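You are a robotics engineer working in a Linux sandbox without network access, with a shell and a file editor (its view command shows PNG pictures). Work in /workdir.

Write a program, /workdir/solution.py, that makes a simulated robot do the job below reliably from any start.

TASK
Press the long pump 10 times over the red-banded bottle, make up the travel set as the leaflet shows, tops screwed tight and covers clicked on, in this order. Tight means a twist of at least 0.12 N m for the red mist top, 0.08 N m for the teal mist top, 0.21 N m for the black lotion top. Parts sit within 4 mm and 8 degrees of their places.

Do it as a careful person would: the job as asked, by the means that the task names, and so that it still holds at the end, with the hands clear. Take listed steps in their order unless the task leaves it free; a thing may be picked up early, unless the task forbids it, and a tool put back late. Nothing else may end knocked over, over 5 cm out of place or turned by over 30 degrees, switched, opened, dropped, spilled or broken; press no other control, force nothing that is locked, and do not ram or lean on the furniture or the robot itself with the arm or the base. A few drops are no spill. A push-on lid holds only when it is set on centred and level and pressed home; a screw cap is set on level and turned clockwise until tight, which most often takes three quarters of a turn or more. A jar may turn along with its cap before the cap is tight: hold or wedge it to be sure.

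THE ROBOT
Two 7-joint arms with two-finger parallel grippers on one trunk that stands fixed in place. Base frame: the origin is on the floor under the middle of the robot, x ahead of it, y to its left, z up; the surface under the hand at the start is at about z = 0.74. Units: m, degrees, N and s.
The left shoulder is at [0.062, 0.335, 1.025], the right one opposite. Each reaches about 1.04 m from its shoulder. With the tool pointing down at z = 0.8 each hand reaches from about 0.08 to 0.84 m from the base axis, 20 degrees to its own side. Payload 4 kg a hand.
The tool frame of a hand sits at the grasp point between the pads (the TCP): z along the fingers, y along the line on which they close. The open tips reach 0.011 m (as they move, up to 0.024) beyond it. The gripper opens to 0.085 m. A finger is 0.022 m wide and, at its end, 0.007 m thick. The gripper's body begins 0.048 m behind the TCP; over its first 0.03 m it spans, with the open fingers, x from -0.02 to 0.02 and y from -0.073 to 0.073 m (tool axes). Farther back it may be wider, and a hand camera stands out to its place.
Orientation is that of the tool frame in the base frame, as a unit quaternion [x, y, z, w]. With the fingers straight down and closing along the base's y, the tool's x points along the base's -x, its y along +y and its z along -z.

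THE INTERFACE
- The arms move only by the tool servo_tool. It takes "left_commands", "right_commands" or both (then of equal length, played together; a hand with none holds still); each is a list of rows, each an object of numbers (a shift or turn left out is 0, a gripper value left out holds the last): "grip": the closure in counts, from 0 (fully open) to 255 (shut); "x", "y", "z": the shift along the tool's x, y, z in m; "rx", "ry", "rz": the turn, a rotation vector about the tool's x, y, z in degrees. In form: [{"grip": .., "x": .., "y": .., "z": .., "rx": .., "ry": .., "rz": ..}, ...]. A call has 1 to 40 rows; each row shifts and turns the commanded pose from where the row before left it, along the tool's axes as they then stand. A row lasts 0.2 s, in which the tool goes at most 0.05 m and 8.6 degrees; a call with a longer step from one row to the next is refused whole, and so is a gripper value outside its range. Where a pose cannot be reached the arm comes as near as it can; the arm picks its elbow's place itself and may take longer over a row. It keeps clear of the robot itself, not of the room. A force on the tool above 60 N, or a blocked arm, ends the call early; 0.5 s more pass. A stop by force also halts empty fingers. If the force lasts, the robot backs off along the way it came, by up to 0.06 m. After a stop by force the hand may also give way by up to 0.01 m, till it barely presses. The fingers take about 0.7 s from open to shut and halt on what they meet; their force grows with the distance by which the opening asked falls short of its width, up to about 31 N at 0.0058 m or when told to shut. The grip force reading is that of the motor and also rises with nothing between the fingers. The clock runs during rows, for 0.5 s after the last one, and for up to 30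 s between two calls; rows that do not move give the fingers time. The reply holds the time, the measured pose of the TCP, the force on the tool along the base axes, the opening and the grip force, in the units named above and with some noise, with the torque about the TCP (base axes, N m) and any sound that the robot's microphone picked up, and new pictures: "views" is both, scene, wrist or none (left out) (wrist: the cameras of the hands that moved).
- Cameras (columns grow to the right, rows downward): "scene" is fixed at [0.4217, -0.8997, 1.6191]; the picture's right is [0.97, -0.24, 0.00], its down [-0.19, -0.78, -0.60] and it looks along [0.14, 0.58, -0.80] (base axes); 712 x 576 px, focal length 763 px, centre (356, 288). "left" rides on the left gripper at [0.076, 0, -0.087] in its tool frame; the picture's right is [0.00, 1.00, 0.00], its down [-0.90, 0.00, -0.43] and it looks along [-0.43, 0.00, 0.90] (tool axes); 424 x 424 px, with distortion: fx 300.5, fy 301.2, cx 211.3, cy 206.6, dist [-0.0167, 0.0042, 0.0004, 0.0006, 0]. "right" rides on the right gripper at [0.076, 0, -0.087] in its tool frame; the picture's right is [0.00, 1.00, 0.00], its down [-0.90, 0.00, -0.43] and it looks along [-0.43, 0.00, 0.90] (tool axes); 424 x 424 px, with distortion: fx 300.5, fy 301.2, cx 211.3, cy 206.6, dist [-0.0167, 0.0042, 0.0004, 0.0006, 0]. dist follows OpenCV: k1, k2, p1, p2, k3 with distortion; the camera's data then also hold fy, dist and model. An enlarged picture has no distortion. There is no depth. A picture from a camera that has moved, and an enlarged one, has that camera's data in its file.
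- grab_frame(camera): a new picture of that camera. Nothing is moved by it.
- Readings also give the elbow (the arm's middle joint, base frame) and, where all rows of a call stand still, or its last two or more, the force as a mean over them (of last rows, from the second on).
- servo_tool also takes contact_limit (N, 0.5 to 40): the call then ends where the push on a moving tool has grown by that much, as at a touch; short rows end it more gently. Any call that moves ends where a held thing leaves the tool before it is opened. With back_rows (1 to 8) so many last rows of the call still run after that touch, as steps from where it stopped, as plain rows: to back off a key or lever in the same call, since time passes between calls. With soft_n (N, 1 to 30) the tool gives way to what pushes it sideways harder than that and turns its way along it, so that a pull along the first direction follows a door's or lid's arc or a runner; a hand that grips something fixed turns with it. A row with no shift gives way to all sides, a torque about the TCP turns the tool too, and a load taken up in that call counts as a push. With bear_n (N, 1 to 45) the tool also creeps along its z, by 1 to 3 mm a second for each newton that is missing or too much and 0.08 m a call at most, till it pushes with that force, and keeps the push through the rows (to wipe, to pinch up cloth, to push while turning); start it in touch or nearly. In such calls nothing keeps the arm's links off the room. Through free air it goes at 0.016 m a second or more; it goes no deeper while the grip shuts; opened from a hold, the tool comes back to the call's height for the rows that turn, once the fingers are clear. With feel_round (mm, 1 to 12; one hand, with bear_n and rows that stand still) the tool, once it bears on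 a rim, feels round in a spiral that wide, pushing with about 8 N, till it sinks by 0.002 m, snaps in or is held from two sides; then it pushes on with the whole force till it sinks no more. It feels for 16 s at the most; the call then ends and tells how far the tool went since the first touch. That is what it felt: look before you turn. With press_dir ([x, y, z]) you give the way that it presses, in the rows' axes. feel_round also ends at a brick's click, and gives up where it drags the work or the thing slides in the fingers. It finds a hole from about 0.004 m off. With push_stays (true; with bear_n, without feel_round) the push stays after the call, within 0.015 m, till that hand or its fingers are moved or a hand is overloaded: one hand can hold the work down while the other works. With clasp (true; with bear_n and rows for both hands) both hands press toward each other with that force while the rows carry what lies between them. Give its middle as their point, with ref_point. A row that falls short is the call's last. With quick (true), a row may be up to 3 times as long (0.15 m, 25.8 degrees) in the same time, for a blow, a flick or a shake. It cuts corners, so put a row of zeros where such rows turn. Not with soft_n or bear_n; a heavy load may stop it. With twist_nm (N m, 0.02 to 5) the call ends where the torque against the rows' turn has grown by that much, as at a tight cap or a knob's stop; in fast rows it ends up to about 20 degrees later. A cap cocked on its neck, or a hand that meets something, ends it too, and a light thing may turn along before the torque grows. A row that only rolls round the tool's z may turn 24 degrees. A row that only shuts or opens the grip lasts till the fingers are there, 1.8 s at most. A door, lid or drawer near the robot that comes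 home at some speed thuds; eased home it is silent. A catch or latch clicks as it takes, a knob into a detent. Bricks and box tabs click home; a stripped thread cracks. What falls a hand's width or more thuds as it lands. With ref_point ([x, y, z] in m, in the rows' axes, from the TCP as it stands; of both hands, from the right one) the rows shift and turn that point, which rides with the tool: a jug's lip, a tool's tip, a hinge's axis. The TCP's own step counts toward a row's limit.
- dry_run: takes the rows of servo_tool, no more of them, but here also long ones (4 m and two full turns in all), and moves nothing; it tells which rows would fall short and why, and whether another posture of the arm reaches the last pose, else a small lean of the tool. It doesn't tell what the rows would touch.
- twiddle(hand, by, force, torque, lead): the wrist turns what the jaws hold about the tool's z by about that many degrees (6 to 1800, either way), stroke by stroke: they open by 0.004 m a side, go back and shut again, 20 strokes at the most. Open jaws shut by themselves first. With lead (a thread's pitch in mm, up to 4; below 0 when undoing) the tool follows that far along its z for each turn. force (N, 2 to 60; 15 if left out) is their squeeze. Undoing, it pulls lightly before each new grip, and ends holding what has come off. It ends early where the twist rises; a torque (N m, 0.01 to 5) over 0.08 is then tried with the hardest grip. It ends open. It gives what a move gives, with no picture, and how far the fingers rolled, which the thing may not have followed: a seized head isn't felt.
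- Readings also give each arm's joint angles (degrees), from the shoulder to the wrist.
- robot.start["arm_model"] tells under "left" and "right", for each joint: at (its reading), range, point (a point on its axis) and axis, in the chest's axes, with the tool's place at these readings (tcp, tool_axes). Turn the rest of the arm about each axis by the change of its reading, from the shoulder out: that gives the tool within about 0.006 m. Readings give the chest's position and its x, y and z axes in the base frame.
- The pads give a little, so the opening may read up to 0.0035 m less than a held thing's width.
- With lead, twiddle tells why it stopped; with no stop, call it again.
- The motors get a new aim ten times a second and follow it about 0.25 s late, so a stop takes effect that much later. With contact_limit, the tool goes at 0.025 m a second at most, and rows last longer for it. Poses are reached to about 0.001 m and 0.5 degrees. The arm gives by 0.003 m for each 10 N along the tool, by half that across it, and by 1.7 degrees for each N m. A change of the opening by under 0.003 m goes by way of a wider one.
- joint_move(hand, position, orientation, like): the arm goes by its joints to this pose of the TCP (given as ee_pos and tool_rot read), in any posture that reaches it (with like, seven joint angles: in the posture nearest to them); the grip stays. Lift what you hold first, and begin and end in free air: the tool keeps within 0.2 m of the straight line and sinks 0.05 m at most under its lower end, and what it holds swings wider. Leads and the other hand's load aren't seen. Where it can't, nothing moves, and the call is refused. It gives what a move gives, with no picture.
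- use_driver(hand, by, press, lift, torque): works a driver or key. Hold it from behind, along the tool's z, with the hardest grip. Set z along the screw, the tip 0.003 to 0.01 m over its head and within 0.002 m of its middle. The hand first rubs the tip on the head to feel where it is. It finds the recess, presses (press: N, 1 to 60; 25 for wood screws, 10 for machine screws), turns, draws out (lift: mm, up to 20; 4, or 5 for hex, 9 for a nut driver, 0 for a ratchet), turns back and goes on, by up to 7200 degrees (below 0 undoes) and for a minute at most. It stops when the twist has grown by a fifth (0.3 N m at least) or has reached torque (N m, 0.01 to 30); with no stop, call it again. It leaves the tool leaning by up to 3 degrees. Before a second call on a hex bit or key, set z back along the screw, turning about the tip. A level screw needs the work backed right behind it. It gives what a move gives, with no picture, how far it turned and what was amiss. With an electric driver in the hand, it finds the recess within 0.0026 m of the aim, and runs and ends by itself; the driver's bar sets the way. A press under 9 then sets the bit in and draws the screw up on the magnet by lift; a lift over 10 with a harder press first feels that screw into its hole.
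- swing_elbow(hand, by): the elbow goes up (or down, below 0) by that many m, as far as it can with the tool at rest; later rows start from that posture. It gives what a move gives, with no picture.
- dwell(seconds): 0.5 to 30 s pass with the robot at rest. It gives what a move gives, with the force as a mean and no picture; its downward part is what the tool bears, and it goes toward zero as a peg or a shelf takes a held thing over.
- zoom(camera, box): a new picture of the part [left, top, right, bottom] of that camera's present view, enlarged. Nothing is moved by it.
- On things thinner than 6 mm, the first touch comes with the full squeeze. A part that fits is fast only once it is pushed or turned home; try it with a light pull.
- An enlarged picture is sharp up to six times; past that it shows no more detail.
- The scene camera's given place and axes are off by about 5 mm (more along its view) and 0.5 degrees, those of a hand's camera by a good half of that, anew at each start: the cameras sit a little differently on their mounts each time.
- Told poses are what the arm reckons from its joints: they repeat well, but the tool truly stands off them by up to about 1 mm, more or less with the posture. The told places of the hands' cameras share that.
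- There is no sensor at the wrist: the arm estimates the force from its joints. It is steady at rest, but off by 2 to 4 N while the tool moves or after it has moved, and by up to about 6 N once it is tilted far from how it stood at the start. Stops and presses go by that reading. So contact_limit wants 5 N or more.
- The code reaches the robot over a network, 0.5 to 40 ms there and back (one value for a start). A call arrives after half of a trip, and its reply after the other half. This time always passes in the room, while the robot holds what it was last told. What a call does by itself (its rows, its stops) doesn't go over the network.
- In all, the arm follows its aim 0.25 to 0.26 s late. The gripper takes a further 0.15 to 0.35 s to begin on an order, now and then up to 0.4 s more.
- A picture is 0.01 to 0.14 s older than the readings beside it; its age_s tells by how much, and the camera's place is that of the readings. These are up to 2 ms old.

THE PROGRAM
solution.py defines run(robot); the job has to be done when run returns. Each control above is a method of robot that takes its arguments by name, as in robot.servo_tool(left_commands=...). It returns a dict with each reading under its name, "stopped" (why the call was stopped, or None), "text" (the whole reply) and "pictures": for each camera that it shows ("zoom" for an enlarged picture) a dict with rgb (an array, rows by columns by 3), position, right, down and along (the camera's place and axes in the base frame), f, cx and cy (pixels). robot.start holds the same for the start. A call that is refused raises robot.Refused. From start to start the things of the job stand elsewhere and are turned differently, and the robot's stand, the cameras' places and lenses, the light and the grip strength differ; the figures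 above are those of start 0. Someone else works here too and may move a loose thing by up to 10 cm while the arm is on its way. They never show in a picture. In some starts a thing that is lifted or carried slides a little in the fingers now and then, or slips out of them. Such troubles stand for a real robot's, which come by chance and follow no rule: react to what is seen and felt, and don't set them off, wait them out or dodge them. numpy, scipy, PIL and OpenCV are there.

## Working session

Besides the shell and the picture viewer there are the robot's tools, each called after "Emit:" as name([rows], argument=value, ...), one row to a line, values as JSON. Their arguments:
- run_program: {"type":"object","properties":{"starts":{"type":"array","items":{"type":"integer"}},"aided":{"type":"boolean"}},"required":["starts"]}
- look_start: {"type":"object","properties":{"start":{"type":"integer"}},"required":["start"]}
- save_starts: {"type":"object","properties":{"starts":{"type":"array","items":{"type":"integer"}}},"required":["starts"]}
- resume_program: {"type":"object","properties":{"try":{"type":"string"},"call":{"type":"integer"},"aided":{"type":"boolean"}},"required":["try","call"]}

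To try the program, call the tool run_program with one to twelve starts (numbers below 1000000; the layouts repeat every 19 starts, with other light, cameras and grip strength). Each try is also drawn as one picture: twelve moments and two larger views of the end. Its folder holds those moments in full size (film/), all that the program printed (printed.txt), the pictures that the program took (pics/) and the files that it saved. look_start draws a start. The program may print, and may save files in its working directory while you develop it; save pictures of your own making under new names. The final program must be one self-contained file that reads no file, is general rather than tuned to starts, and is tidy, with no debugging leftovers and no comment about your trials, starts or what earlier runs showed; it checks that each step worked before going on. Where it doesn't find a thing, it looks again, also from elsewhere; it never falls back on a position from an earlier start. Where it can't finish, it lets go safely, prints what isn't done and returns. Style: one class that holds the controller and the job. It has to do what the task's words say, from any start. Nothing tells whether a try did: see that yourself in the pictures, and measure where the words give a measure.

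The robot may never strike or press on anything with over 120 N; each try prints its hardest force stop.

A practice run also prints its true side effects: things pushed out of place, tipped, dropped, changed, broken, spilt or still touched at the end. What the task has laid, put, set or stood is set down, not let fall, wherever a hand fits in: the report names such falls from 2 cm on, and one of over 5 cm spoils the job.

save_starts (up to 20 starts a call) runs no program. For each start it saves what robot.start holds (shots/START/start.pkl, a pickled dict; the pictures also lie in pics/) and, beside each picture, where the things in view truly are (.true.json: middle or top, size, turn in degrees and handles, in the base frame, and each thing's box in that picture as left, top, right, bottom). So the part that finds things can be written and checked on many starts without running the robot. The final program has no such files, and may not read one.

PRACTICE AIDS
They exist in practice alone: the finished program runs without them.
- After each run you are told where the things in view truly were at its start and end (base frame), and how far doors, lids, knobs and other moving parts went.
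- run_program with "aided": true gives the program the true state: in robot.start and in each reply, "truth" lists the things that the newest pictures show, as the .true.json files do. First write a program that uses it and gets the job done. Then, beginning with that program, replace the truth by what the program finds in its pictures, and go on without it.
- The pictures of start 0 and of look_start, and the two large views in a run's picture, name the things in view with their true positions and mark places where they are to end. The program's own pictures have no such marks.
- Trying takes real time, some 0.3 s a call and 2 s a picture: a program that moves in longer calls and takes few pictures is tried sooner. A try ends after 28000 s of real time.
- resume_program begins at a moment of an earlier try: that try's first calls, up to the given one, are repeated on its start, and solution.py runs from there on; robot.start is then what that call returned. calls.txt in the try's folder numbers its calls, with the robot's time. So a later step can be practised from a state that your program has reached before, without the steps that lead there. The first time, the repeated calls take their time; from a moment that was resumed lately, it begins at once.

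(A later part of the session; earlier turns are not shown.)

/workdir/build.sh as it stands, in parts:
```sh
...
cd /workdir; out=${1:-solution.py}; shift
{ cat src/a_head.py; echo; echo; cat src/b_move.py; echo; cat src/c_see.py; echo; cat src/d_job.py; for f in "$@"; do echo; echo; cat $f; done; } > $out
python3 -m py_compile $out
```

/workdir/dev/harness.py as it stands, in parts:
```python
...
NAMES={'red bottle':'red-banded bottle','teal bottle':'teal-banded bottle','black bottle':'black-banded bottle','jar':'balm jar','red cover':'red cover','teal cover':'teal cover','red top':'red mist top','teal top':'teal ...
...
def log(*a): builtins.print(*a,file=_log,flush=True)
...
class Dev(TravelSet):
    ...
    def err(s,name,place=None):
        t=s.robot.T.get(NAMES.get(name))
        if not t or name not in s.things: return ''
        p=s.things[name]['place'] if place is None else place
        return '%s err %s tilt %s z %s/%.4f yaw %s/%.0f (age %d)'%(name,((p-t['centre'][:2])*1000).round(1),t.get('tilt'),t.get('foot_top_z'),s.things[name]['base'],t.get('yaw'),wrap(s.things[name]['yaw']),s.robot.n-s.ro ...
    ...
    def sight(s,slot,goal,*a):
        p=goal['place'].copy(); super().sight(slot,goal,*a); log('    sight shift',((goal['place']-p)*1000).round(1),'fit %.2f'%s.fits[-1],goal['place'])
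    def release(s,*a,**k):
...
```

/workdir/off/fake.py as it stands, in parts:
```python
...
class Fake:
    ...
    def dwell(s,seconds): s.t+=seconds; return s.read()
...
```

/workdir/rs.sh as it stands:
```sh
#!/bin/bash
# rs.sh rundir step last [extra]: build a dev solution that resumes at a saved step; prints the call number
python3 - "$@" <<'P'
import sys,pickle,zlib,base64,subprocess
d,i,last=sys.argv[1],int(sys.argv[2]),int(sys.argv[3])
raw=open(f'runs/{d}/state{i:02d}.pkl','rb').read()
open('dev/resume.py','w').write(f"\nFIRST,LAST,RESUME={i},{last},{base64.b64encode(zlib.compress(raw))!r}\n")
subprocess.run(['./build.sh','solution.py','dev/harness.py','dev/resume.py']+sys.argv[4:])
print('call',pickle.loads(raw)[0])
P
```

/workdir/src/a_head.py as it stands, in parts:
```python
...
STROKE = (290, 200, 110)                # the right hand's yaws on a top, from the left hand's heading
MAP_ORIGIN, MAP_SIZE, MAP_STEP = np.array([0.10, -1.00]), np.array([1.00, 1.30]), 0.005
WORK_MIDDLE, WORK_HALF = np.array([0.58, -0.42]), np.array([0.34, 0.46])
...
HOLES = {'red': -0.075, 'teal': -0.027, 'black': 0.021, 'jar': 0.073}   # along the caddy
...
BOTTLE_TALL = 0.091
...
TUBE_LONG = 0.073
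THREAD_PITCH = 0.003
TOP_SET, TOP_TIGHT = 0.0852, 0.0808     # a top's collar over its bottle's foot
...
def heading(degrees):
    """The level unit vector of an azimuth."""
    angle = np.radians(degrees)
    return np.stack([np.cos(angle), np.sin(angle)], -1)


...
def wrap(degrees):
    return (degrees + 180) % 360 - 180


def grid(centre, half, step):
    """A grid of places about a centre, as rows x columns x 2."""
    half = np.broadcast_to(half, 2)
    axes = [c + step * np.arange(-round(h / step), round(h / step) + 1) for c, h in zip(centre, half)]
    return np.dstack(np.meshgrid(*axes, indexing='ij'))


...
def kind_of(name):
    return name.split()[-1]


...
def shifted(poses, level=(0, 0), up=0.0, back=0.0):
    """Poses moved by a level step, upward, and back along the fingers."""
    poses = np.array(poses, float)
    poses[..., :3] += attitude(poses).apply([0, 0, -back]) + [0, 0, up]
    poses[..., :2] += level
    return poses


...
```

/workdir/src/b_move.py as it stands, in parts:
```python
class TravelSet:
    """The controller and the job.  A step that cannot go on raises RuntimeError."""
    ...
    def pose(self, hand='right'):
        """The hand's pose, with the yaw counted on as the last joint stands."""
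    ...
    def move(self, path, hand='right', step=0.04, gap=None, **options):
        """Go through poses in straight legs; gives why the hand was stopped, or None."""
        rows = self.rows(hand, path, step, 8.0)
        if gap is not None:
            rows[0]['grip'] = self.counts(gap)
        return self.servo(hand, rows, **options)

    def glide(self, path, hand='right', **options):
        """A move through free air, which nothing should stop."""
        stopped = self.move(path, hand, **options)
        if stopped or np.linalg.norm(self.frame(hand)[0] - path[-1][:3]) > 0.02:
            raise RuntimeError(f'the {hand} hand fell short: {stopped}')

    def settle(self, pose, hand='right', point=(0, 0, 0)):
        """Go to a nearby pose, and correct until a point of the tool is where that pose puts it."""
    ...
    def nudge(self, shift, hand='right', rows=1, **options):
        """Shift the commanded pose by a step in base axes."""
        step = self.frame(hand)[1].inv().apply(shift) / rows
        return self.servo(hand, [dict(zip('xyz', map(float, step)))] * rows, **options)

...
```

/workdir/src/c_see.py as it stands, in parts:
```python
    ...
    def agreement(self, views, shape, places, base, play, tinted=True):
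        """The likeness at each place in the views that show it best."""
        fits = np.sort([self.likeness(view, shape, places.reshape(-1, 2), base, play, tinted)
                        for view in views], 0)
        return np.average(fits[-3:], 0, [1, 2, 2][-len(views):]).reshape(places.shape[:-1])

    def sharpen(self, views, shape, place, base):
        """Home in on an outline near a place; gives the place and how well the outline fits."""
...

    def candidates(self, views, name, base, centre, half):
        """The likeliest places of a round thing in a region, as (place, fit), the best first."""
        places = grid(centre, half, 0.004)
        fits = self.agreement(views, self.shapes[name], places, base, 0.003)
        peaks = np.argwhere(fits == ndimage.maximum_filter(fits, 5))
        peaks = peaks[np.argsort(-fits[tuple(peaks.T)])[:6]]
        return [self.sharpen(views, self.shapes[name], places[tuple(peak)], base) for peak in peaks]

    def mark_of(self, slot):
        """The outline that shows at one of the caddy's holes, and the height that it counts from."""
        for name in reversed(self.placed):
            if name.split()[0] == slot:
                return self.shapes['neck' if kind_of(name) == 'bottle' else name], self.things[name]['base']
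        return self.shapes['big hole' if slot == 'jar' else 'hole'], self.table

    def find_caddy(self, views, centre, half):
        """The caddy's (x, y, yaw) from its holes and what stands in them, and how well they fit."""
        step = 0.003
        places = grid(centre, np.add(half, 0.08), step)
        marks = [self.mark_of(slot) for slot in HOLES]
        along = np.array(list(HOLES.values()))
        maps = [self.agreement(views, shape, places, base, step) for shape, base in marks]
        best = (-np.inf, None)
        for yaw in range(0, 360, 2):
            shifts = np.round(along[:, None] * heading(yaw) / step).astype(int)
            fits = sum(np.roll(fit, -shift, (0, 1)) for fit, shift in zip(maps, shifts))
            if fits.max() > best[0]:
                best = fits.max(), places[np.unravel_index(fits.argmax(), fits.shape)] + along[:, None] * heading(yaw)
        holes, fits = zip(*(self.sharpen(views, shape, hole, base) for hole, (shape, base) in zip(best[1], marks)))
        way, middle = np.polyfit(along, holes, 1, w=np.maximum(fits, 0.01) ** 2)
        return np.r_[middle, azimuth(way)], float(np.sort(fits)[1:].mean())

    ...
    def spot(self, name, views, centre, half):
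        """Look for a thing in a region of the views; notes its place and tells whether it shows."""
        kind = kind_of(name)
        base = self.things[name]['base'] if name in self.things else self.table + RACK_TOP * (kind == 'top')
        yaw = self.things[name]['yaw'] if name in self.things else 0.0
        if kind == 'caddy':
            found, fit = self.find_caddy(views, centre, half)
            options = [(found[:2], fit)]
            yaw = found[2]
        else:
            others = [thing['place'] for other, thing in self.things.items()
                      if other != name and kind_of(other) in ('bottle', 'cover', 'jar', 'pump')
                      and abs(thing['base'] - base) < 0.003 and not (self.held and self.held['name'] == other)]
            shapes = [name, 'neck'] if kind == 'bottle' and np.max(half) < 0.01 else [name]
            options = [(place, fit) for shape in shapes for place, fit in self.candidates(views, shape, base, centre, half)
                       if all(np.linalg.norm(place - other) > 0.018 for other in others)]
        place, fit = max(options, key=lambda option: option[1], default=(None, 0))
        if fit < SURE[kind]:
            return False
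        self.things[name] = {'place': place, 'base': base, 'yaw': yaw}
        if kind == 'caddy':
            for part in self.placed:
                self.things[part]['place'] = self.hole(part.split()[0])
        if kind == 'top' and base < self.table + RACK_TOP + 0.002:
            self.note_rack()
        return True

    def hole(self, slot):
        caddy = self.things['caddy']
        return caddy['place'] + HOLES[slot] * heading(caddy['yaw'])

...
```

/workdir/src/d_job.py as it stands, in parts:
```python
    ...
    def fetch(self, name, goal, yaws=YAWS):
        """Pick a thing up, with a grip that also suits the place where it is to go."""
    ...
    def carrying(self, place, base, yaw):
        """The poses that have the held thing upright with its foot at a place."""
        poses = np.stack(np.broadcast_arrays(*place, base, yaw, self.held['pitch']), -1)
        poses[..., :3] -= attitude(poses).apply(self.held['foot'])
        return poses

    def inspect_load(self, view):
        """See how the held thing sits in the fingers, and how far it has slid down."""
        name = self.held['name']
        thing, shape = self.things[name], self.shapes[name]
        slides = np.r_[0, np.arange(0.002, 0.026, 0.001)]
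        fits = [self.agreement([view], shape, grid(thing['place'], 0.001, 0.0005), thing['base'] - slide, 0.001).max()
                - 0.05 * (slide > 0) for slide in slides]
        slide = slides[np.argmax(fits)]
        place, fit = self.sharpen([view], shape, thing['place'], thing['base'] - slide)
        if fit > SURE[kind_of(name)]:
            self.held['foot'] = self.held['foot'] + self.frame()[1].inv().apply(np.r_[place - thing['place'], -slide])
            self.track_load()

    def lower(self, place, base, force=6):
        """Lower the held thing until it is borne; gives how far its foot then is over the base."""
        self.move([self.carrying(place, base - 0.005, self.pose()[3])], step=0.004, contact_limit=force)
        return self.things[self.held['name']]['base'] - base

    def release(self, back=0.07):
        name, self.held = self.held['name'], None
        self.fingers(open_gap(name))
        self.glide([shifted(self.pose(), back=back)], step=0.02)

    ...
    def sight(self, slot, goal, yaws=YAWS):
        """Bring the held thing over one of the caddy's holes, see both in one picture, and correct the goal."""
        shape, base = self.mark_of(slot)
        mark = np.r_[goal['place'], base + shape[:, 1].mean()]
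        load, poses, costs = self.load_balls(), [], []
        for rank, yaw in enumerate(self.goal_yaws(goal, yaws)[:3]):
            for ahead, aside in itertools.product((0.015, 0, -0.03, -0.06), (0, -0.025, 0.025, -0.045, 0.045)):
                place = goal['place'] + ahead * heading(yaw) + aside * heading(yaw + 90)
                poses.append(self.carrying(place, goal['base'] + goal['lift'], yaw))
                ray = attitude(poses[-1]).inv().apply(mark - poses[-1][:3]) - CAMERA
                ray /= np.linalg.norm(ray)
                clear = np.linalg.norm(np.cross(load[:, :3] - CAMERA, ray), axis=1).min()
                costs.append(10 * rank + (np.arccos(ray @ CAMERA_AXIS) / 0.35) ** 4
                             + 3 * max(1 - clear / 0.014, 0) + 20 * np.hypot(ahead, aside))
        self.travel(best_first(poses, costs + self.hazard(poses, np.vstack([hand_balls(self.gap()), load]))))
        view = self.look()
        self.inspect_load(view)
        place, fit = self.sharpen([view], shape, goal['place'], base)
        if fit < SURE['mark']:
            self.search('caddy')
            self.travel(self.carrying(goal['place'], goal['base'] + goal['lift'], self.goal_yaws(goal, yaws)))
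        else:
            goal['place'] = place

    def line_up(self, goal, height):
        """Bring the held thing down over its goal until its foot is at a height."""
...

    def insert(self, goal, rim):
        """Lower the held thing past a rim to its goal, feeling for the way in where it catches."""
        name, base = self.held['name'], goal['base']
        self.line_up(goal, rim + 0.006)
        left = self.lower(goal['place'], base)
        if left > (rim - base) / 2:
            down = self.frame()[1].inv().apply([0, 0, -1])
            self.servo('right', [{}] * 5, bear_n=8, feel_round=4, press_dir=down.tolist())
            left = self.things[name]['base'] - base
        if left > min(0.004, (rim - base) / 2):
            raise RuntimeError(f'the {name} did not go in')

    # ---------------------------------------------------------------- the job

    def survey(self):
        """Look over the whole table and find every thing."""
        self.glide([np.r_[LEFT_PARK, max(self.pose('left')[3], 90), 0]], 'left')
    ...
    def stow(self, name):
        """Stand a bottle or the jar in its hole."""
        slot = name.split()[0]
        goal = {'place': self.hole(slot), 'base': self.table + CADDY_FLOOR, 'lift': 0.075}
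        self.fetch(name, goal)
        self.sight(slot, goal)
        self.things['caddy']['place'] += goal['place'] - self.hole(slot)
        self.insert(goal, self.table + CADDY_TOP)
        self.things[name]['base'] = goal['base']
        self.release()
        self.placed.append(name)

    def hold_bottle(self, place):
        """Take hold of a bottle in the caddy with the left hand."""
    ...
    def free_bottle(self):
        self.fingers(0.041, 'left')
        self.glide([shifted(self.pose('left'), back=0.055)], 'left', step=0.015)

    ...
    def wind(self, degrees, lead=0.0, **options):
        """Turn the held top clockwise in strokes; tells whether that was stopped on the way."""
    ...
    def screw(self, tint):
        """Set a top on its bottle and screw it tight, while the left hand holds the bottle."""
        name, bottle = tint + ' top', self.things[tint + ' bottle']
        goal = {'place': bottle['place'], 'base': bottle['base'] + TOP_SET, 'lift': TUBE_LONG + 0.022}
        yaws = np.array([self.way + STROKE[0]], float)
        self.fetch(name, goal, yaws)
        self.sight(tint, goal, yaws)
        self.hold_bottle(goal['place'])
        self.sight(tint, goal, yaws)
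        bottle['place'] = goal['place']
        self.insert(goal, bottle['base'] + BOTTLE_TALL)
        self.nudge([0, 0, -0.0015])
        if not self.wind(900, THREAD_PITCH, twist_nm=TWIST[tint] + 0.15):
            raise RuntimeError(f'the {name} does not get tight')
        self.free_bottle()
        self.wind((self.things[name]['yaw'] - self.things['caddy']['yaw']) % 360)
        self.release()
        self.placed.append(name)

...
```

View /workdir/v/a.png

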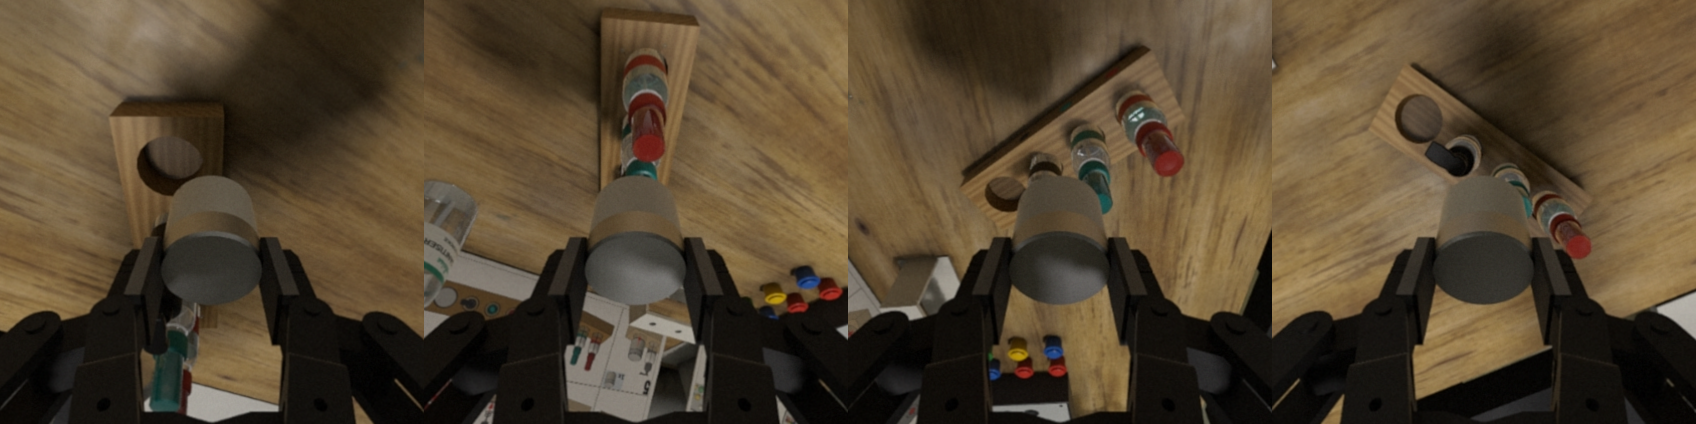

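```bash
cd /workdir && python3 - <<'E'
def sub(f,a,b,cnt=1):
    s=open(f).read(); assert s.count(a)>=1,(f,a); open(f,'w').write(s.replace(a,b,cnt))
B,C,D,A='src/b_move.py','src/c_see.py','src/d_job.py','src/a_head.py'
sub(C,"""    def candidates(self, views, name, base, centre, half):
        \"\"\"The likeliest places of a round thing in a region, as (place, fit), the best first.\"\"\"
        places = grid(centre, half, 0.004)
        fits = self.agreement(views, self.shapes[name], places, base, 0.003)""","""    def candidates(self, views, shape, base, centre, half):
        \"\"\"The likeliest places of an outline in a region, as (place, fit), the best first.\"\"\"
        places = grid(centre, half, 0.004 if np.max(half) > 0.02 else 0.002)
        fits = self.agreement(views, shape, places, base, 0.003 if np.max(half) > 0.02 else 0.0015)""")
sub(C,"""        return [self.sharpen(views, self.shapes[name], places[tuple(peak)], base) for peak in peaks]
""","""        found = [self.sharpen(views, shape, places[tuple(peak)], base) for peak in peaks]
        return sorted(found, key=lambda option: -option[1])
""")
sub(C,"""            shapes = [name, 'neck'] if kind == 'bottle' and np.max(half) < 0.01 else [name]
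""","""            shapes = [self.shapes[name]] + [self.shapes['neck']] * (kind == 'bottle' and np.max(half) < 0.02)
""")
sub(C,"""    def mark_of(self, slot):
        \"\"\"The outline that shows at one of the caddy's holes, and the height that it counts from.\"\"\"
        for name in reversed(self.placed):
            if name.split()[0] == slot:
                return self.shapes['neck' if kind_of(name) == 'bottle' else name], self.things[name]['base']
        return self.shapes['big hole' if slot == 'jar' else 'hole'], self.table
""","""    def marks_of(self, slot):
        \"\"\"The outlines that show at one of the caddy's holes, the highest first, as (shape, height of its foot).\"\"\"
        marks = [(self.shapes[name], self.things[name]['base']) for name in self.placed[::-1] if name.split()[0] == slot]
        if len(marks) == 1 and slot != 'jar':
            marks.insert(0, (self.shapes['neck'], marks[0][1]))
        return marks or [(self.shapes['big hole' if slot == 'jar' else 'hole'], self.table)]
""")
sub(C,"""        marks = [self.mark_of(slot) for slot in HOLES]
        along = np.array(list(HOLES.values()))
        maps = [self.agreement(views, shape, places, base, step) for shape, base in marks]
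""","""        along = np.array(list(HOLES.values()))
        maps = [np.max([self.agreement(views, shape, places, base, step) for shape, base in self.marks_of(slot)], 0)
                for slot in HOLES]
""")
sub(C,"""        holes, fits = zip(*(self.sharpen(views, shape, hole, base) for hole, (shape, base) in zip(best[1], marks)))
""","""        holes, fits = zip(*(max((self.sharpen(views, shape, hole, base) for shape, base in self.marks_of(slot)),
                                key=lambda option: option[1]) for hole, slot in zip(best[1], HOLES)))
""")
sub(D,"        shape, base = self.mark_of(slot)\n","        shape, base = self.marks_of(slot)[0]\n")
sub(D,"        place, fit = self.sharpen([view], shape, goal['place'], base)\n","        place, fit = self.candidates([view], shape, base, goal['place'], 0.01)[0]\n")
sub(D,"""        else:
            goal['place'] = place
""","""        else:
            shift, goal['place'] = place - goal['place'], place
            for name in ['caddy'] + self.placed:
                self.things[name]['place'] = self.things[name]['place'] + shift
""")
sub(D,"        self.things['caddy']['place'] += goal['place'] - self.hole(slot)\n","")
sub(D,"        bottle['place'] = goal['place']\n","")
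sub(D,"""        slides = np.r_[0, np.arange(0.002, 0.026, 0.001)]
        fits = [self.agreement([view], shape, grid(thing['place'], 0.001, 0.0005), thing['base'] - slide, 0.001).max()
                - 0.05 * (slide > 0) for slide in slides]
""","""        slides, places = np.r_[0, np.arange(0.003, 0.026, 0.001)], grid(thing['place'], 0.0015, 0.0005)
        aside = np.linalg.norm(places - thing['place'], axis=2)
        fits = [(self.agreement([view], shape, places, thing['base'] - slide, 0.001) - 20 * aside).max()
                - 0.1 * (slide > 0) for slide in slides]
""")
sub('dev/harness.py',"'fit %.2f'%s.fits[-1],goal['place'])","'fit %.2f'%max(s.fits[1:]),goal['place'])")
E
cat > dev/x20.py <<'E'
def screw(s,tint):
    name,bottle=tint+' top',s.things[tint+' bottle']
    goal={'place':bottle['place'],'base':bottle['base']+TOP_SET,'lift':TUBE_LONG+0.022}
    yaws=np.array([s.way+STROKE[0]],float)
    s.fetch(name,goal,yaws); s.sight(tint,goal,yaws); s.hold_bottle(goal['place']); s.sight(tint,goal,yaws)
    log('   bottle',s.err(tint+' bottle',goal['place']))
    goal['place']=goal['place']+{'red':[0.0012,0.0012],'teal':[-0.002,0.001],'black':[0,-0.0015]}[tint]
    s.line_up(goal,bottle['base']+BOTTLE_TALL+0.006)
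    left=s.lower(goal['place'],goal['base']); log('   left',left,s.err(name))
    s.nudge([0,0,-0.0025]); 
    yaw=s.pose()[3]
    for radius in (0,0.0008,0.0016,0.0024,0.0032):
        left=s.things[name]['base']-goal['base']; log('   left',left,'next radius',radius,s.err(name),s.err(tint+' bottle'))
        if left<0.004: break
        base=s.things[name]['base']
        s.move([s.carrying(goal['place']+radius*heading(a)*(a<360),base,yaw+7*(a//45%2)) for a in range(0,361,45)])
    s.move([s.carrying(s.things[name]['place'],s.things[name]['base']+0.002,yaw)])
    left=s.lower(s.things[name]['place'],goal['base']); log('   seated',left,s.err(name),s.err(tint+' bottle'))
    s.nudge([0,0,-0.0015])
    def read():
        L=[s.now['left_ft_torque'][2]]; R=[s.now['right_ft_torque'][2]]
        for _ in range(2):
            s.now.update(s.robot.r.dwell(seconds=0.5)); s.robot.n+=1; L.append(s.now['left_ft_torque'][2]); R.append(s.now['right_ft_torque'][2])
        return np.array(L),np.array(R)
    L0,R0=read(); log('   T0',L0,R0,s.now['left_contact_force'],s.now['text'][-300:] if tint=='red' else ''); total=0; over=0
    while total<800 and over<4:
        step=60 if total<420 else 10
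        s.wind(step,THREAD_PITCH); total+=step
        L,R=read(); T=s.robot.T
        log('   TT',total,'L',L,'d %.2f'%(L.mean()-L0.mean()),'R',R,'FL',s.now['left_contact_force'],'FR',s.now['right_contact_force'],'yaw',T[NAMES[name]]['yaw'],T[NAMES[tint+' bottle']]['yaw'],T[NAMES[name]]['foot_top_z'],'base %.4f'%(s.things[name]['base']-bottle['base']))
        if abs(L.mean()-L0.mean())>0.25 or over: over+=1
    s.free_bottle(); s.release(); s.placed.append(name)
Dev.screw=screw
E
./rs.sh 015_start16 7 10 dev/x20.py
```

```text
call 199
```

Emit:
resume_program(try="015_start16", call=199, aided=true)

```text
start 16: the program ran to its end; ended at 586 s after 219 calls; force stops 0; side effects: none; picture: runs/017_start16/film.png
truly, at the start (base frame, m): long pump middle [0.668, -0.506, 0.94], slid to -0.0 (shut 0.0, open 0.02); red-banded bottle middle [0.529, -0.569, 0.785], turned -90.0 degrees; bamboo caddy middle [0.48, -0.321, 0.755], turned -135.0 degrees; teal-banded bottle middle [0.643, -0.303, 0.785], turned -16.0 degrees; black-banded bottle middle [0.719, -0.399, 0.785], turned -169.0 degrees; balm jar middle [0.705, -0.309, 0.762], turned 162.0 degrees; red mist top middle [0.67, -0.165, 0.794], turned 180.0 degrees; red cover middle [0.55, -0.165, 0.754], turned 0.0 degrees; teal mist top middle [0.67, -0.213, 0.794], turned 180.0 degrees; teal cover middle [0.57, -0.1, 0.754], turned 0.0 degrees; black lotion top middle [0.67, -0.117, 0.793], turned 180.0 degrees
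truly, at the end (base frame, m): long pump middle [0.669, -0.506, 0.94], slid to -0.0 (shut 0.0, open 0.02); red-banded bottle middle [0.405, -0.418, 0.791], turned -104.0 degrees; bamboo caddy middle [0.47, -0.379, 0.755], turned 30.0 degrees; teal-banded bottle middle [0.446, -0.392, 0.791], turned -19.0 degrees; black-banded bottle middle [0.489, -0.37, 0.791], turned 156.0 degrees; balm jar middle [0.705, -0.309, 0.762], turned 162.0 degrees; red mist top middle [0.405, -0.418, 0.8], turned 95.0 degrees; red cover middle [0.55, -0.165, 0.754], turned 0.0 degrees; teal mist top middle [0.446, -0.392, 0.804], turned 112.0 degrees; teal cover middle [0.57, -0.1, 0.754], turned 0.0 degrees; black lotion top middle [0.489, -0.37, 0.8], turned -130.0 degrees; black lotion pump middle [0.486, -0.374, 0.858], slid to -0.0 (shut 0.0, open 0.006); teal mist button middle [0.446, -0.392, 0.862], slid to -0.0 (shut 0.0, open 0.005); red mist button middle [0.405, -0.418, 0.858], slid to -0.0 (shut 0.0, open 0.005); drying stand middle [0.67, -0.165, 0.78], turned -90.0 degrees; long-spouted pump top middle [0.675, -0.519, 0.829], turned -154.0 degrees
truly, parts that move: long pump slides from 0 (shut) to 20 (open) mm: -0 at the start, -0 to -0 on the way, -0 at the end; teal mist button slides from 0 (shut) to 5 (open) mm: -0 at the start, -0 to -0 on the way, -0 at the end; red mist button slides from 0 (shut) to 5 (open) mm: -0 at the start, -0 to -0 on the way, -0 at the end; black lotion pump slides from 0 (shut) to 6 (open) mm: -0 at the start, -0 to -0 on the way, -0 at the end
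The travel set is made up.
```

```bash
cd /workdir; grep -E "^==|  left |seated|T0|TT|heard|!!!|  bottle|load after|sight shift" runs/017_start16/log.txt | sed 's/ \+/ /g; s/ j \[[^]]*\]//; s/(age 0)//g' | cut -c1-200
```

```text
== 7 the red top call 199 clock 285.2
 load after red top err [1.4 1.2] tilt 0 z [0.853, 0.947]/0.9277 yaw 151.0/151  fit [0.94] foot [-0.0006 0.0003 0.0285]
 sight shift [-1.6 -1. ] fit 0.78 [ 0.4045 -0.4171]
 load after red top err [0.7 1.1] tilt 0 z [0.852, 0.946]/0.9269 yaw 150.0/150  fit [0.96] foot [-0.0007 0. 0.0285]
 sight shift [-0.1 0. ] fit 0.81 [ 0.4044 -0.4171]
 bottle red bottle err [-0.6 -0.1] tilt 0 z [0.746, 0.837]/0.7471 yaw -108.0/-19 
 left -0.00040787705913802874 red top err [0.2 1. ] tilt 0 z [0.757, 0.851]/0.8319 yaw 150.0/150 
 left -0.0005078770591380177 next radius 0 red top err [0.4 1. ] tilt 0 z [0.757, 0.851]/0.8318 yaw 150.0/150  red bottle err [-0.6 -0.1] tilt 0 z [0.746, 0.837]/0.7471 yaw -108.0/-19 
 seated -0.0004970368934308356 red top err [0.4 1.1] tilt 0 z [0.757, 0.851]/0.8318 yaw 150.0/150  red bottle err [-0.6 -0.1] tilt 0 z [0.746, 0.837]/0.7471 yaw -108.0/-19 
 T0 [-0.29 -0.25 -0.22] [0.31 0.3 0.31] [-0.1, 3.2, 2.0] que: [0.26, -0.01, 0.31]
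 TT 60 L [-0.14 -0.14 -0.14] d 0.11 R [0.22 0.24 0.25] FL [-0.5, 3.1, 1.4] FR [0.4, -0.7, 5.2] yaw 90.0 -108.0 [0.757, 0.85] base 0.0841
 TT 120 L [-0.37 -0.33 -0.32] d -0.09 R [-0.06 -0.09 -0.1 ] FL [0.7, 5.4, 0.3] FR [0.1, -2.9, 4.8] yaw 30.0 -108.0 [0.756, 0.85] base 0.0834
 TT 180 L [-0.37 -0.32 -0.31] d -0.08 R [0.28 0.27 0.3 ] FL [1.6, 5.9, -0.2] FR [-0.7, -2.5, 5.9] yaw -29.0 -108.0 [0.756, 0.849] base 0.0832
 TT 240 L [0.14 0.15 0.16] d 0.40 R [0.15 0.13 0.15] FL [-1.2, 2.2, -0.8] FR [-0.1, 1.3, 3.6] yaw -89.0 -108.0 [0.755, 0.849] base 0.0826
 TT 300 L [0.04 0.04 0.03] d 0.29 R [0.13 0.13 0.1 ] FL [-1.6, -0.1, 1.1] FR [1.1, 2.9, 2.9] yaw -149.0 -108.0 [0.755, 0.848] base 0.0819
 TT 360 L [0.15 0.08 0.09] d 0.36 R [0.24 0.24 0.24] FL [-3.2, 0.0, 2.1] FR [3.4, 3.1, 2.1] yaw 151.0 -108.0 [0.754, 0.848] base 0.0814
 TT 420 L [-0.13 -0.12 -0.08] d 0.14 R [0.15 0.15 0.18] FL [1.2, 0.7, -1.1] FR [0.3, 2.3, 1.1] yaw 91.0 -108.0 [0.754, 0.847] base 0.0809
== 8 the teal top call 272 clock 387.2
 load after teal top err [0.4 1.7] tilt 0 z [0.853, 0.947]/0.9275 yaw -179.0/-179  fit [0.95] foot [-0.0011 -0.0001 0.0283]
 sight shift [1.1 1.3] fit 0.64 [ 0.4462 -0.392 ]
 load after teal top err [1.2 1.2] tilt 0 z [0.853, 0.947]/0.9278 yaw -180.0/-180  fit [0.96] foot [-0.0009 -0. 0.0283]
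 sight shift [-0. -0.3] fit 0.61 [ 0.4462 -0.3923]
 bottle teal bottle err [ 0.2 -0.3] tilt 0 z [0.746, 0.837]/0.7471 yaw -21.0/-0 
 left 0.005996274986946326 teal top err [1. 0.8] tilt 0 z [0.764, 0.857]/0.8383 yaw -180.0/-180 
 left 0.005818739929367989 next radius 0 teal top err [0.3 0.8] tilt 0 z [0.764, 0.857]/0.8382 yaw -180.0/-180  teal bottle err [ 0.2 -0.3] tilt 0 z [0.746, 0.837]/0.7471 yaw -21.0/-0 
 left 0.00590055995337091 next radius 0.0008 teal top err [1. 1.8] tilt 0 z [0.764, 0.857]/0.8382 yaw -179.0/-179  teal bottle err [ 0.2 -0.3] tilt 0 z [0.746, 0.837]/0.7471 yaw -21.0/-0 
 left 0.0055151556267867274 next radius 0.0016 teal top err [0.5 1.5] tilt 0 z [0.764, 0.857]/0.8379 yaw -180.0/-180  teal bottle err [ 0.2 -0.3] tilt 0 z [0.746, 0.837]/0.7471 yaw -21.0/-0 
 left 0.00557530661762351 next radius 0.0024 teal top err [0.3 1.3] tilt 0 z [0.764, 0.857]/0.8379 yaw -180.0/180  teal bottle err [ 0.2 -0.3] tilt 0 z [0.746, 0.837]/0.7471 yaw -21.0/-0 
 left 0.005523316420136148 next radius 0.0032 teal top err [0.3 1.6] tilt 1 z [0.763, 0.857]/0.8379 yaw -180.0/-180  teal bottle err [ 0.2 -0.3] tilt 0 z [0.746, 0.837]/0.7471 yaw -21.0/-0 
 seated 0.0059005265173337484 teal top err [1. 1.] tilt 0 z [0.764, 0.857]/0.8382 yaw -180.0/-180  teal bottle err [ 0.2 -0.3] tilt 0 z [0.746, 0.837]/0.7471 yaw -21.0/-0 
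 T0 [-0.5 -0.52 -0.53] [0.23 0.23 0.21] [-0.4, 4.7, -0.1] 
 TT 60 L [-0.57 -0.57 -0.6 ] d -0.06 R [0.21 0.2 0.21] FL [-0.1, 4.5, -0.5] FR [1.1, -0.4, 4.2] yaw 120.0 -21.0 [0.764, 0.857] base 0.0910
 TT 120 L [-0.34 -0.41 -0.41] d 0.13 R [0.11 0.14 0.12] FL [-1.2, 2.0, 0.7] FR [1.3, 0.0, 7.1] yaw 60.0 -21.0 [0.764, 0.857] base 0.0910
 TT 180 L [-0.45 -0.39 -0.37] d 0.11 R [0.26 0.25 0.24] FL [-0.8, 1.3, 0.1] FR [1.4, 0.0, 10.0] yaw 1.0 -21.0 [0.763, 0.857] base 0.0909
 TT 240 L [-0.16 -0.19 -0.19] d 0.34 R [0.15 0.13 0.13] FL [-0.6, 1.2, 2.3] FR [0.5, 0.6, 0.2] yaw -60.0 -21.0 [0.76, 0.857] base 0.0899
 TT 300 L [-0.25 -0.2 -0.2 ] d 0.30 R [0.11 0.05 0.07] FL [-3.1, 2.2, 1.7] FR [2.9, -0.6, 0.1] yaw -120.0 -21.0 [0.759, 0.856] base 0.0888
 TT 360 L [-0.03 -0.16 -0.17] d 0.40 R [0.18 0.13 0.16] FL [-2.7, 2.3, 3.0] FR [4.1, -0.7, 0.6] yaw 179.0 -21.0 [0.759, 0.856] base 0.0885
 TT 420 L [0.16 0.16 0.15] d 0.67 R [0.3 0.33 0.34] FL [-2.7, 3.7, 1.2] FR [1.2, -1.9, 2.7] yaw 110.0 -21.0 [0.757, 0.851] base 0.0880
== 9 the black top call 348 clock 494.8
 load after black top err [0.5 0.5] tilt 0 z [0.853, 0.945]/0.9276 yaw -130.0/-130  fit [0.38] foot [ 0.0003 -0.0001 0.0267]
 sight shift [0.4 0.1] fit 0.55 [ 0.4888 -0.3675]
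 load after black top err [0.2 0.9] tilt 0 z [0.853, 0.945]/0.9274 yaw -130.0/-130  fit [0.44] foot [ 0.0004 -0.0004 0.0267]
 sight shift [0.8 0.3] fit 0.52 [ 0.4896 -0.3672]
 bottle black bottle err [0.6 0.8] tilt 0 z [0.746, 0.837]/0.7471 yaw 156.0/-40 
 left 0.005607169434267312 black top err [-0.3 1. ] tilt 0 z [0.764, 0.856]/0.8379 yaw -130.0/-130 
 left 0.0054071684745620185 next radius 0 black top err [-0.1 1.1] tilt 1 z [0.763, 0.855]/0.8377 yaw -130.0/-130  black bottle err [0.6 0.8] tilt 0 z [0.746, 0.837]/0.7471 yaw 156.0/-40 
 left 0.005503498397956386 next radius 0.0008 black top err [-0. 1.2] tilt 0 z [0.764, 0.855]/0.8378 yaw -130.0/-130  black bottle err [0.6 0.8] tilt 0 z [0.746, 0.837]/0.7471 yaw 156.0/-40 
 left 0.005703072099886741 next radius 0.0016 black top err [-0. 0.3] tilt 0 z [0.764, 0.855]/0.8380 yaw -130.0/-130  black bottle err [0.6 0.8] tilt 0 z [0.746, 0.837]/0.7471 yaw 156.0/-40 
 left 0.0027045847448393667 next radius 0.0024 black top err [-0.4 1.2] tilt 0 z [0.761, 0.853]/0.8350 yaw -130.0/-130  black bottle err [0.6 0.8] tilt 0 z [0.746, 0.837]/0.7471 yaw 156.0/-40 
 seated -0.0005978045278647315 black top err [-0.1 0.3] tilt 0 z [0.757, 0.849]/0.8317 yaw -130.0/-130  black bottle err [0.6 0.8] tilt 0 z [0.746, 0.837]/0.7471 yaw 156.0/-40 
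 T0 [ 0. 0.07 -0.01] [0.15 0.16 0.15] [-0.1, 1.4, 1.2] 
 TT 60 L [-0.18 -0.18 -0.21] d -0.21 R [0.15 0.17 0.18] FL [-0.2, 0.8, 1.7] FR [1.5, 2.1, 5.3] yaw 171.0 156.0 [0.757, 0.849] base 0.0840
 TT 120 L [0.14 0.12 0.14] d 0.11 R [0.2 0.19 0.19] FL [-1.7, 0.4, -0.3] FR [0.5, 1.1, 4.9] yaw 111.0 156.0 [0.756, 0.848] base 0.0835
 TT 180 L [-0.33 -0.21 -0.3 ] d -0.30 R [0.38 0.34 0.32] FL [1.3, 1.6, 0.4] FR [-0.8, 2.6, 8.2] yaw 50.0 156.0 [0.756, 0.847] base 0.0826
 TT 240 L [-0.14 -0.15 -0.15] d -0.17 R [0.12 0.15 0.14] FL [0.5, 1.7, 1.0] FR [-1.0, 1.4, 0.3] yaw -10.0 156.0 [0.755, 0.847] base 0.0821
 TT 300 L [-0.07 -0.06 0. ] d -0.06 R [-0.02 0.02 0.03] FL [0.6, 0.9, 0.6] FR [-0.7, 1.7, 2.3] yaw -70.0 156.0 [0.755, 0.847] base 0.0813
 TT 360 L [-0.28 -0.36 -0.42] d -0.37 R [0.09 0.11 0.1 ] FL [2.0, -0.4, 2.3] FR [0.5, 1.8, 1.3] yaw -130.0 156.0 [0.754, 0.846] base 0.0808
!!! The travel set is made up.
```

```bash
cd /workdir && python3 - <<'E'
def sub(f,a,b,cnt=1):
    s=open(f).read(); assert s.count(a)>=1,(f,a); open(f,'w').write(s.replace(a,b,cnt))
B,C,D,A='src/b_move.py','src/c_see.py','src/d_job.py','src/a_head.py'
s=open(D).read(); i=s.index("    def insert(self"); j=s.index("    # ---------------------------------------------------------------- the job")
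s=s[:i]+'''    def insert(self, goal, rim):
        """Lower the held thing past a rim to its goal; where it lands on the rim, try a little aside."""
        name, base, yaw = self.held['name'], goal['base'], self.pose()[3]
        self.line_up(goal, rim + 0.005)
        for index, (far, turn) in enumerate(HOPS):
            place = goal['place'] + far * heading(yaw + turn)
            if index:
                above = self.things[name]['base'] + 0.002
                self.glide([shifted(self.pose(), up=0.002)])
                self.settle(self.carrying(place, above, yaw), point=self.held['foot'])
            if self.lower(place, base) < (rim - base) / 2:
                break
        if self.things[name]['base'] > base + 0.004 and self.lower(place, base, 10) > 0.004:
            raise RuntimeError(f'the {name} did not go in')

'''+s[j:]
open(D,'w').write(s)
sub(A,"MAP_ORIGIN, MAP_SIZE","""HOPS = ([(0, 0)] + [(0.0013, turn) for turn in (180, 0, 120, 240, 60, 300)]     # (how far, which way)
        + [(0.0025, turn) for turn in (180, 0, 140, 220, 40, 320, 90, 270)])
MAP_ORIGIN, MAP_SIZE""")
E
cat > dev/x20.py <<'E'
def screw(s,tint):
    name,bottle=tint+' top',s.things[tint+' bottle']
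    goal={'place':bottle['place'],'base':bottle['base']+TOP_SET,'lift':TUBE_LONG+0.022}
    yaws=np.array([s.way+STROKE[0]],float)
    s.fetch(name,goal,yaws); s.sight(tint,goal,yaws); s.hold_bottle(goal['place']); s.sight(tint,goal,yaws)
    log('   bottle',s.err(tint+' bottle',goal['place']))
    goal['place']=goal['place']+{'red':[0,0],'teal':[-0.001,0.001],'black':[0,-0.0015]}[tint]
    s.insert(goal,bottle['base']+BOTTLE_TALL)
    s.nudge([0,0,-0.0015])
    total=0; over=0; last=None
    while total<800 and over<5:
        step=180 if total<360 else 12
        s.wind(step,THREAD_PITCH); total+=step
        T=s.robot.T; y=T[NAMES[name]]['yaw']-T[NAMES[tint+' bottle']]['yaw']
        log('   TT',total,'R',s.now['right_ft_torque'][2],'L',s.now['left_ft_torque'][2],'FR',s.now['right_contact_force'],'gf',s.now['right_gripper_force'],'yaw',T[NAMES[name]]['yaw'],T[NAMES[tint+' bottle']]['yaw'],T[NAMES[name]]['foot_top_z'],'base %.4f'%(s.things[name]['base']-bottle['base']))
        if last is not None and abs(wrap(y-last))<5: over+=1
        last=y
    s.free_bottle(); s.release(); s.placed.append(name)
Dev.screw=screw
def lower(s,place,base,*a):
    r=TravelSet.lower(s,place,base,*a); log('    lower left %.4f'%r,s.err(s.held['name'])); return r
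Dev.lower=lower
E
./rs.sh 015_start16 7 10 dev/x20.py
```

```text
call 199
```

Emit:
resume_program(try="015_start16", call=199, aided=true)

```text
start 16: the program ran to its end; ended at 757 s after 398 calls; force stops 0; side effects: none; picture: runs/018_start16/film.png
truly, at the start (base frame, m): long pump middle [0.668, -0.506, 0.94], slid to -0.0 (shut 0.0, open 0.02); red-banded bottle middle [0.529, -0.569, 0.785], turned -90.0 degrees; bamboo caddy middle [0.48, -0.321, 0.755], turned -135.0 degrees; teal-banded bottle middle [0.643, -0.303, 0.785], turned -16.0 degrees; black-banded bottle middle [0.719, -0.399, 0.785], turned -169.0 degrees; balm jar middle [0.705, -0.309, 0.762], turned 162.0 degrees; red mist top middle [0.67, -0.165, 0.794], turned 180.0 degrees; red cover middle [0.55, -0.165, 0.754], turned 0.0 degrees; teal mist top middle [0.67, -0.213, 0.794], turned 180.0 degrees; teal cover middle [0.57, -0.1, 0.754], turned 0.0 degrees; black lotion top middle [0.67, -0.117, 0.793], turned 180.0 degrees
truly, at the end (base frame, m): long pump middle [0.669, -0.506, 0.94], slid to -0.0 (shut 0.0, open 0.02); red-banded bottle middle [0.401, -0.415, 0.791], turned -111.0 degrees; bamboo caddy middle [0.464, -0.376, 0.755], turned 32.0 degrees; teal-banded bottle middle [0.441, -0.389, 0.791], turned -14.0 degrees; black-banded bottle middle [0.483, -0.363, 0.791], turned 124.0 degrees; balm jar middle [0.705, -0.309, 0.762], turned 162.0 degrees; red mist top middle [0.401, -0.415, 0.799], turned -33.0 degrees; red cover middle [0.55, -0.165, 0.754], turned 0.0 degrees; teal mist top middle [0.441, -0.389, 0.799], turned 6.0 degrees; teal cover middle [0.57, -0.1, 0.754], turned 0.0 degrees; black lotion top middle [0.483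, -0.363, 0.798], turned 22.0 degrees; black lotion pump middle [0.488, -0.361, 0.857], slid to -0.0 (shut 0.0, open 0.006); teal mist button middle [0.441, -0.389, 0.857], slid to -0.0 (shut 0.0, open 0.005); red mist button middle [0.401, -0.415, 0.857], slid to -0.0 (shut 0.0, open 0.005); drying stand middle [0.67, -0.165, 0.78], turned -90.0 degrees; blue arcade button middle [0.52, -0.025, 0.754], turned 0.0 degrees
truly, parts that move: long pump slides from 0 (shut) to 20 (open) mm: -0 at the start, -0 to -0 on the way, -0 at the end; teal mist button slides from 0 (shut) to 5 (open) mm: -0 at the start, -0 to -0 on the way, -0 at the end; red mist button slides from 0 (shut) to 5 (open) mm: -0 at the start, -0 to -0 on the way, -0 at the end; black lotion pump slides from 0 (shut) to 6 (open) mm: -0 at the start, -0 to 0.2 on the way, -0 at the end
the teal top: the teal top did not go in
the teal top: the teal top did not go in
The travel set is made up.
```

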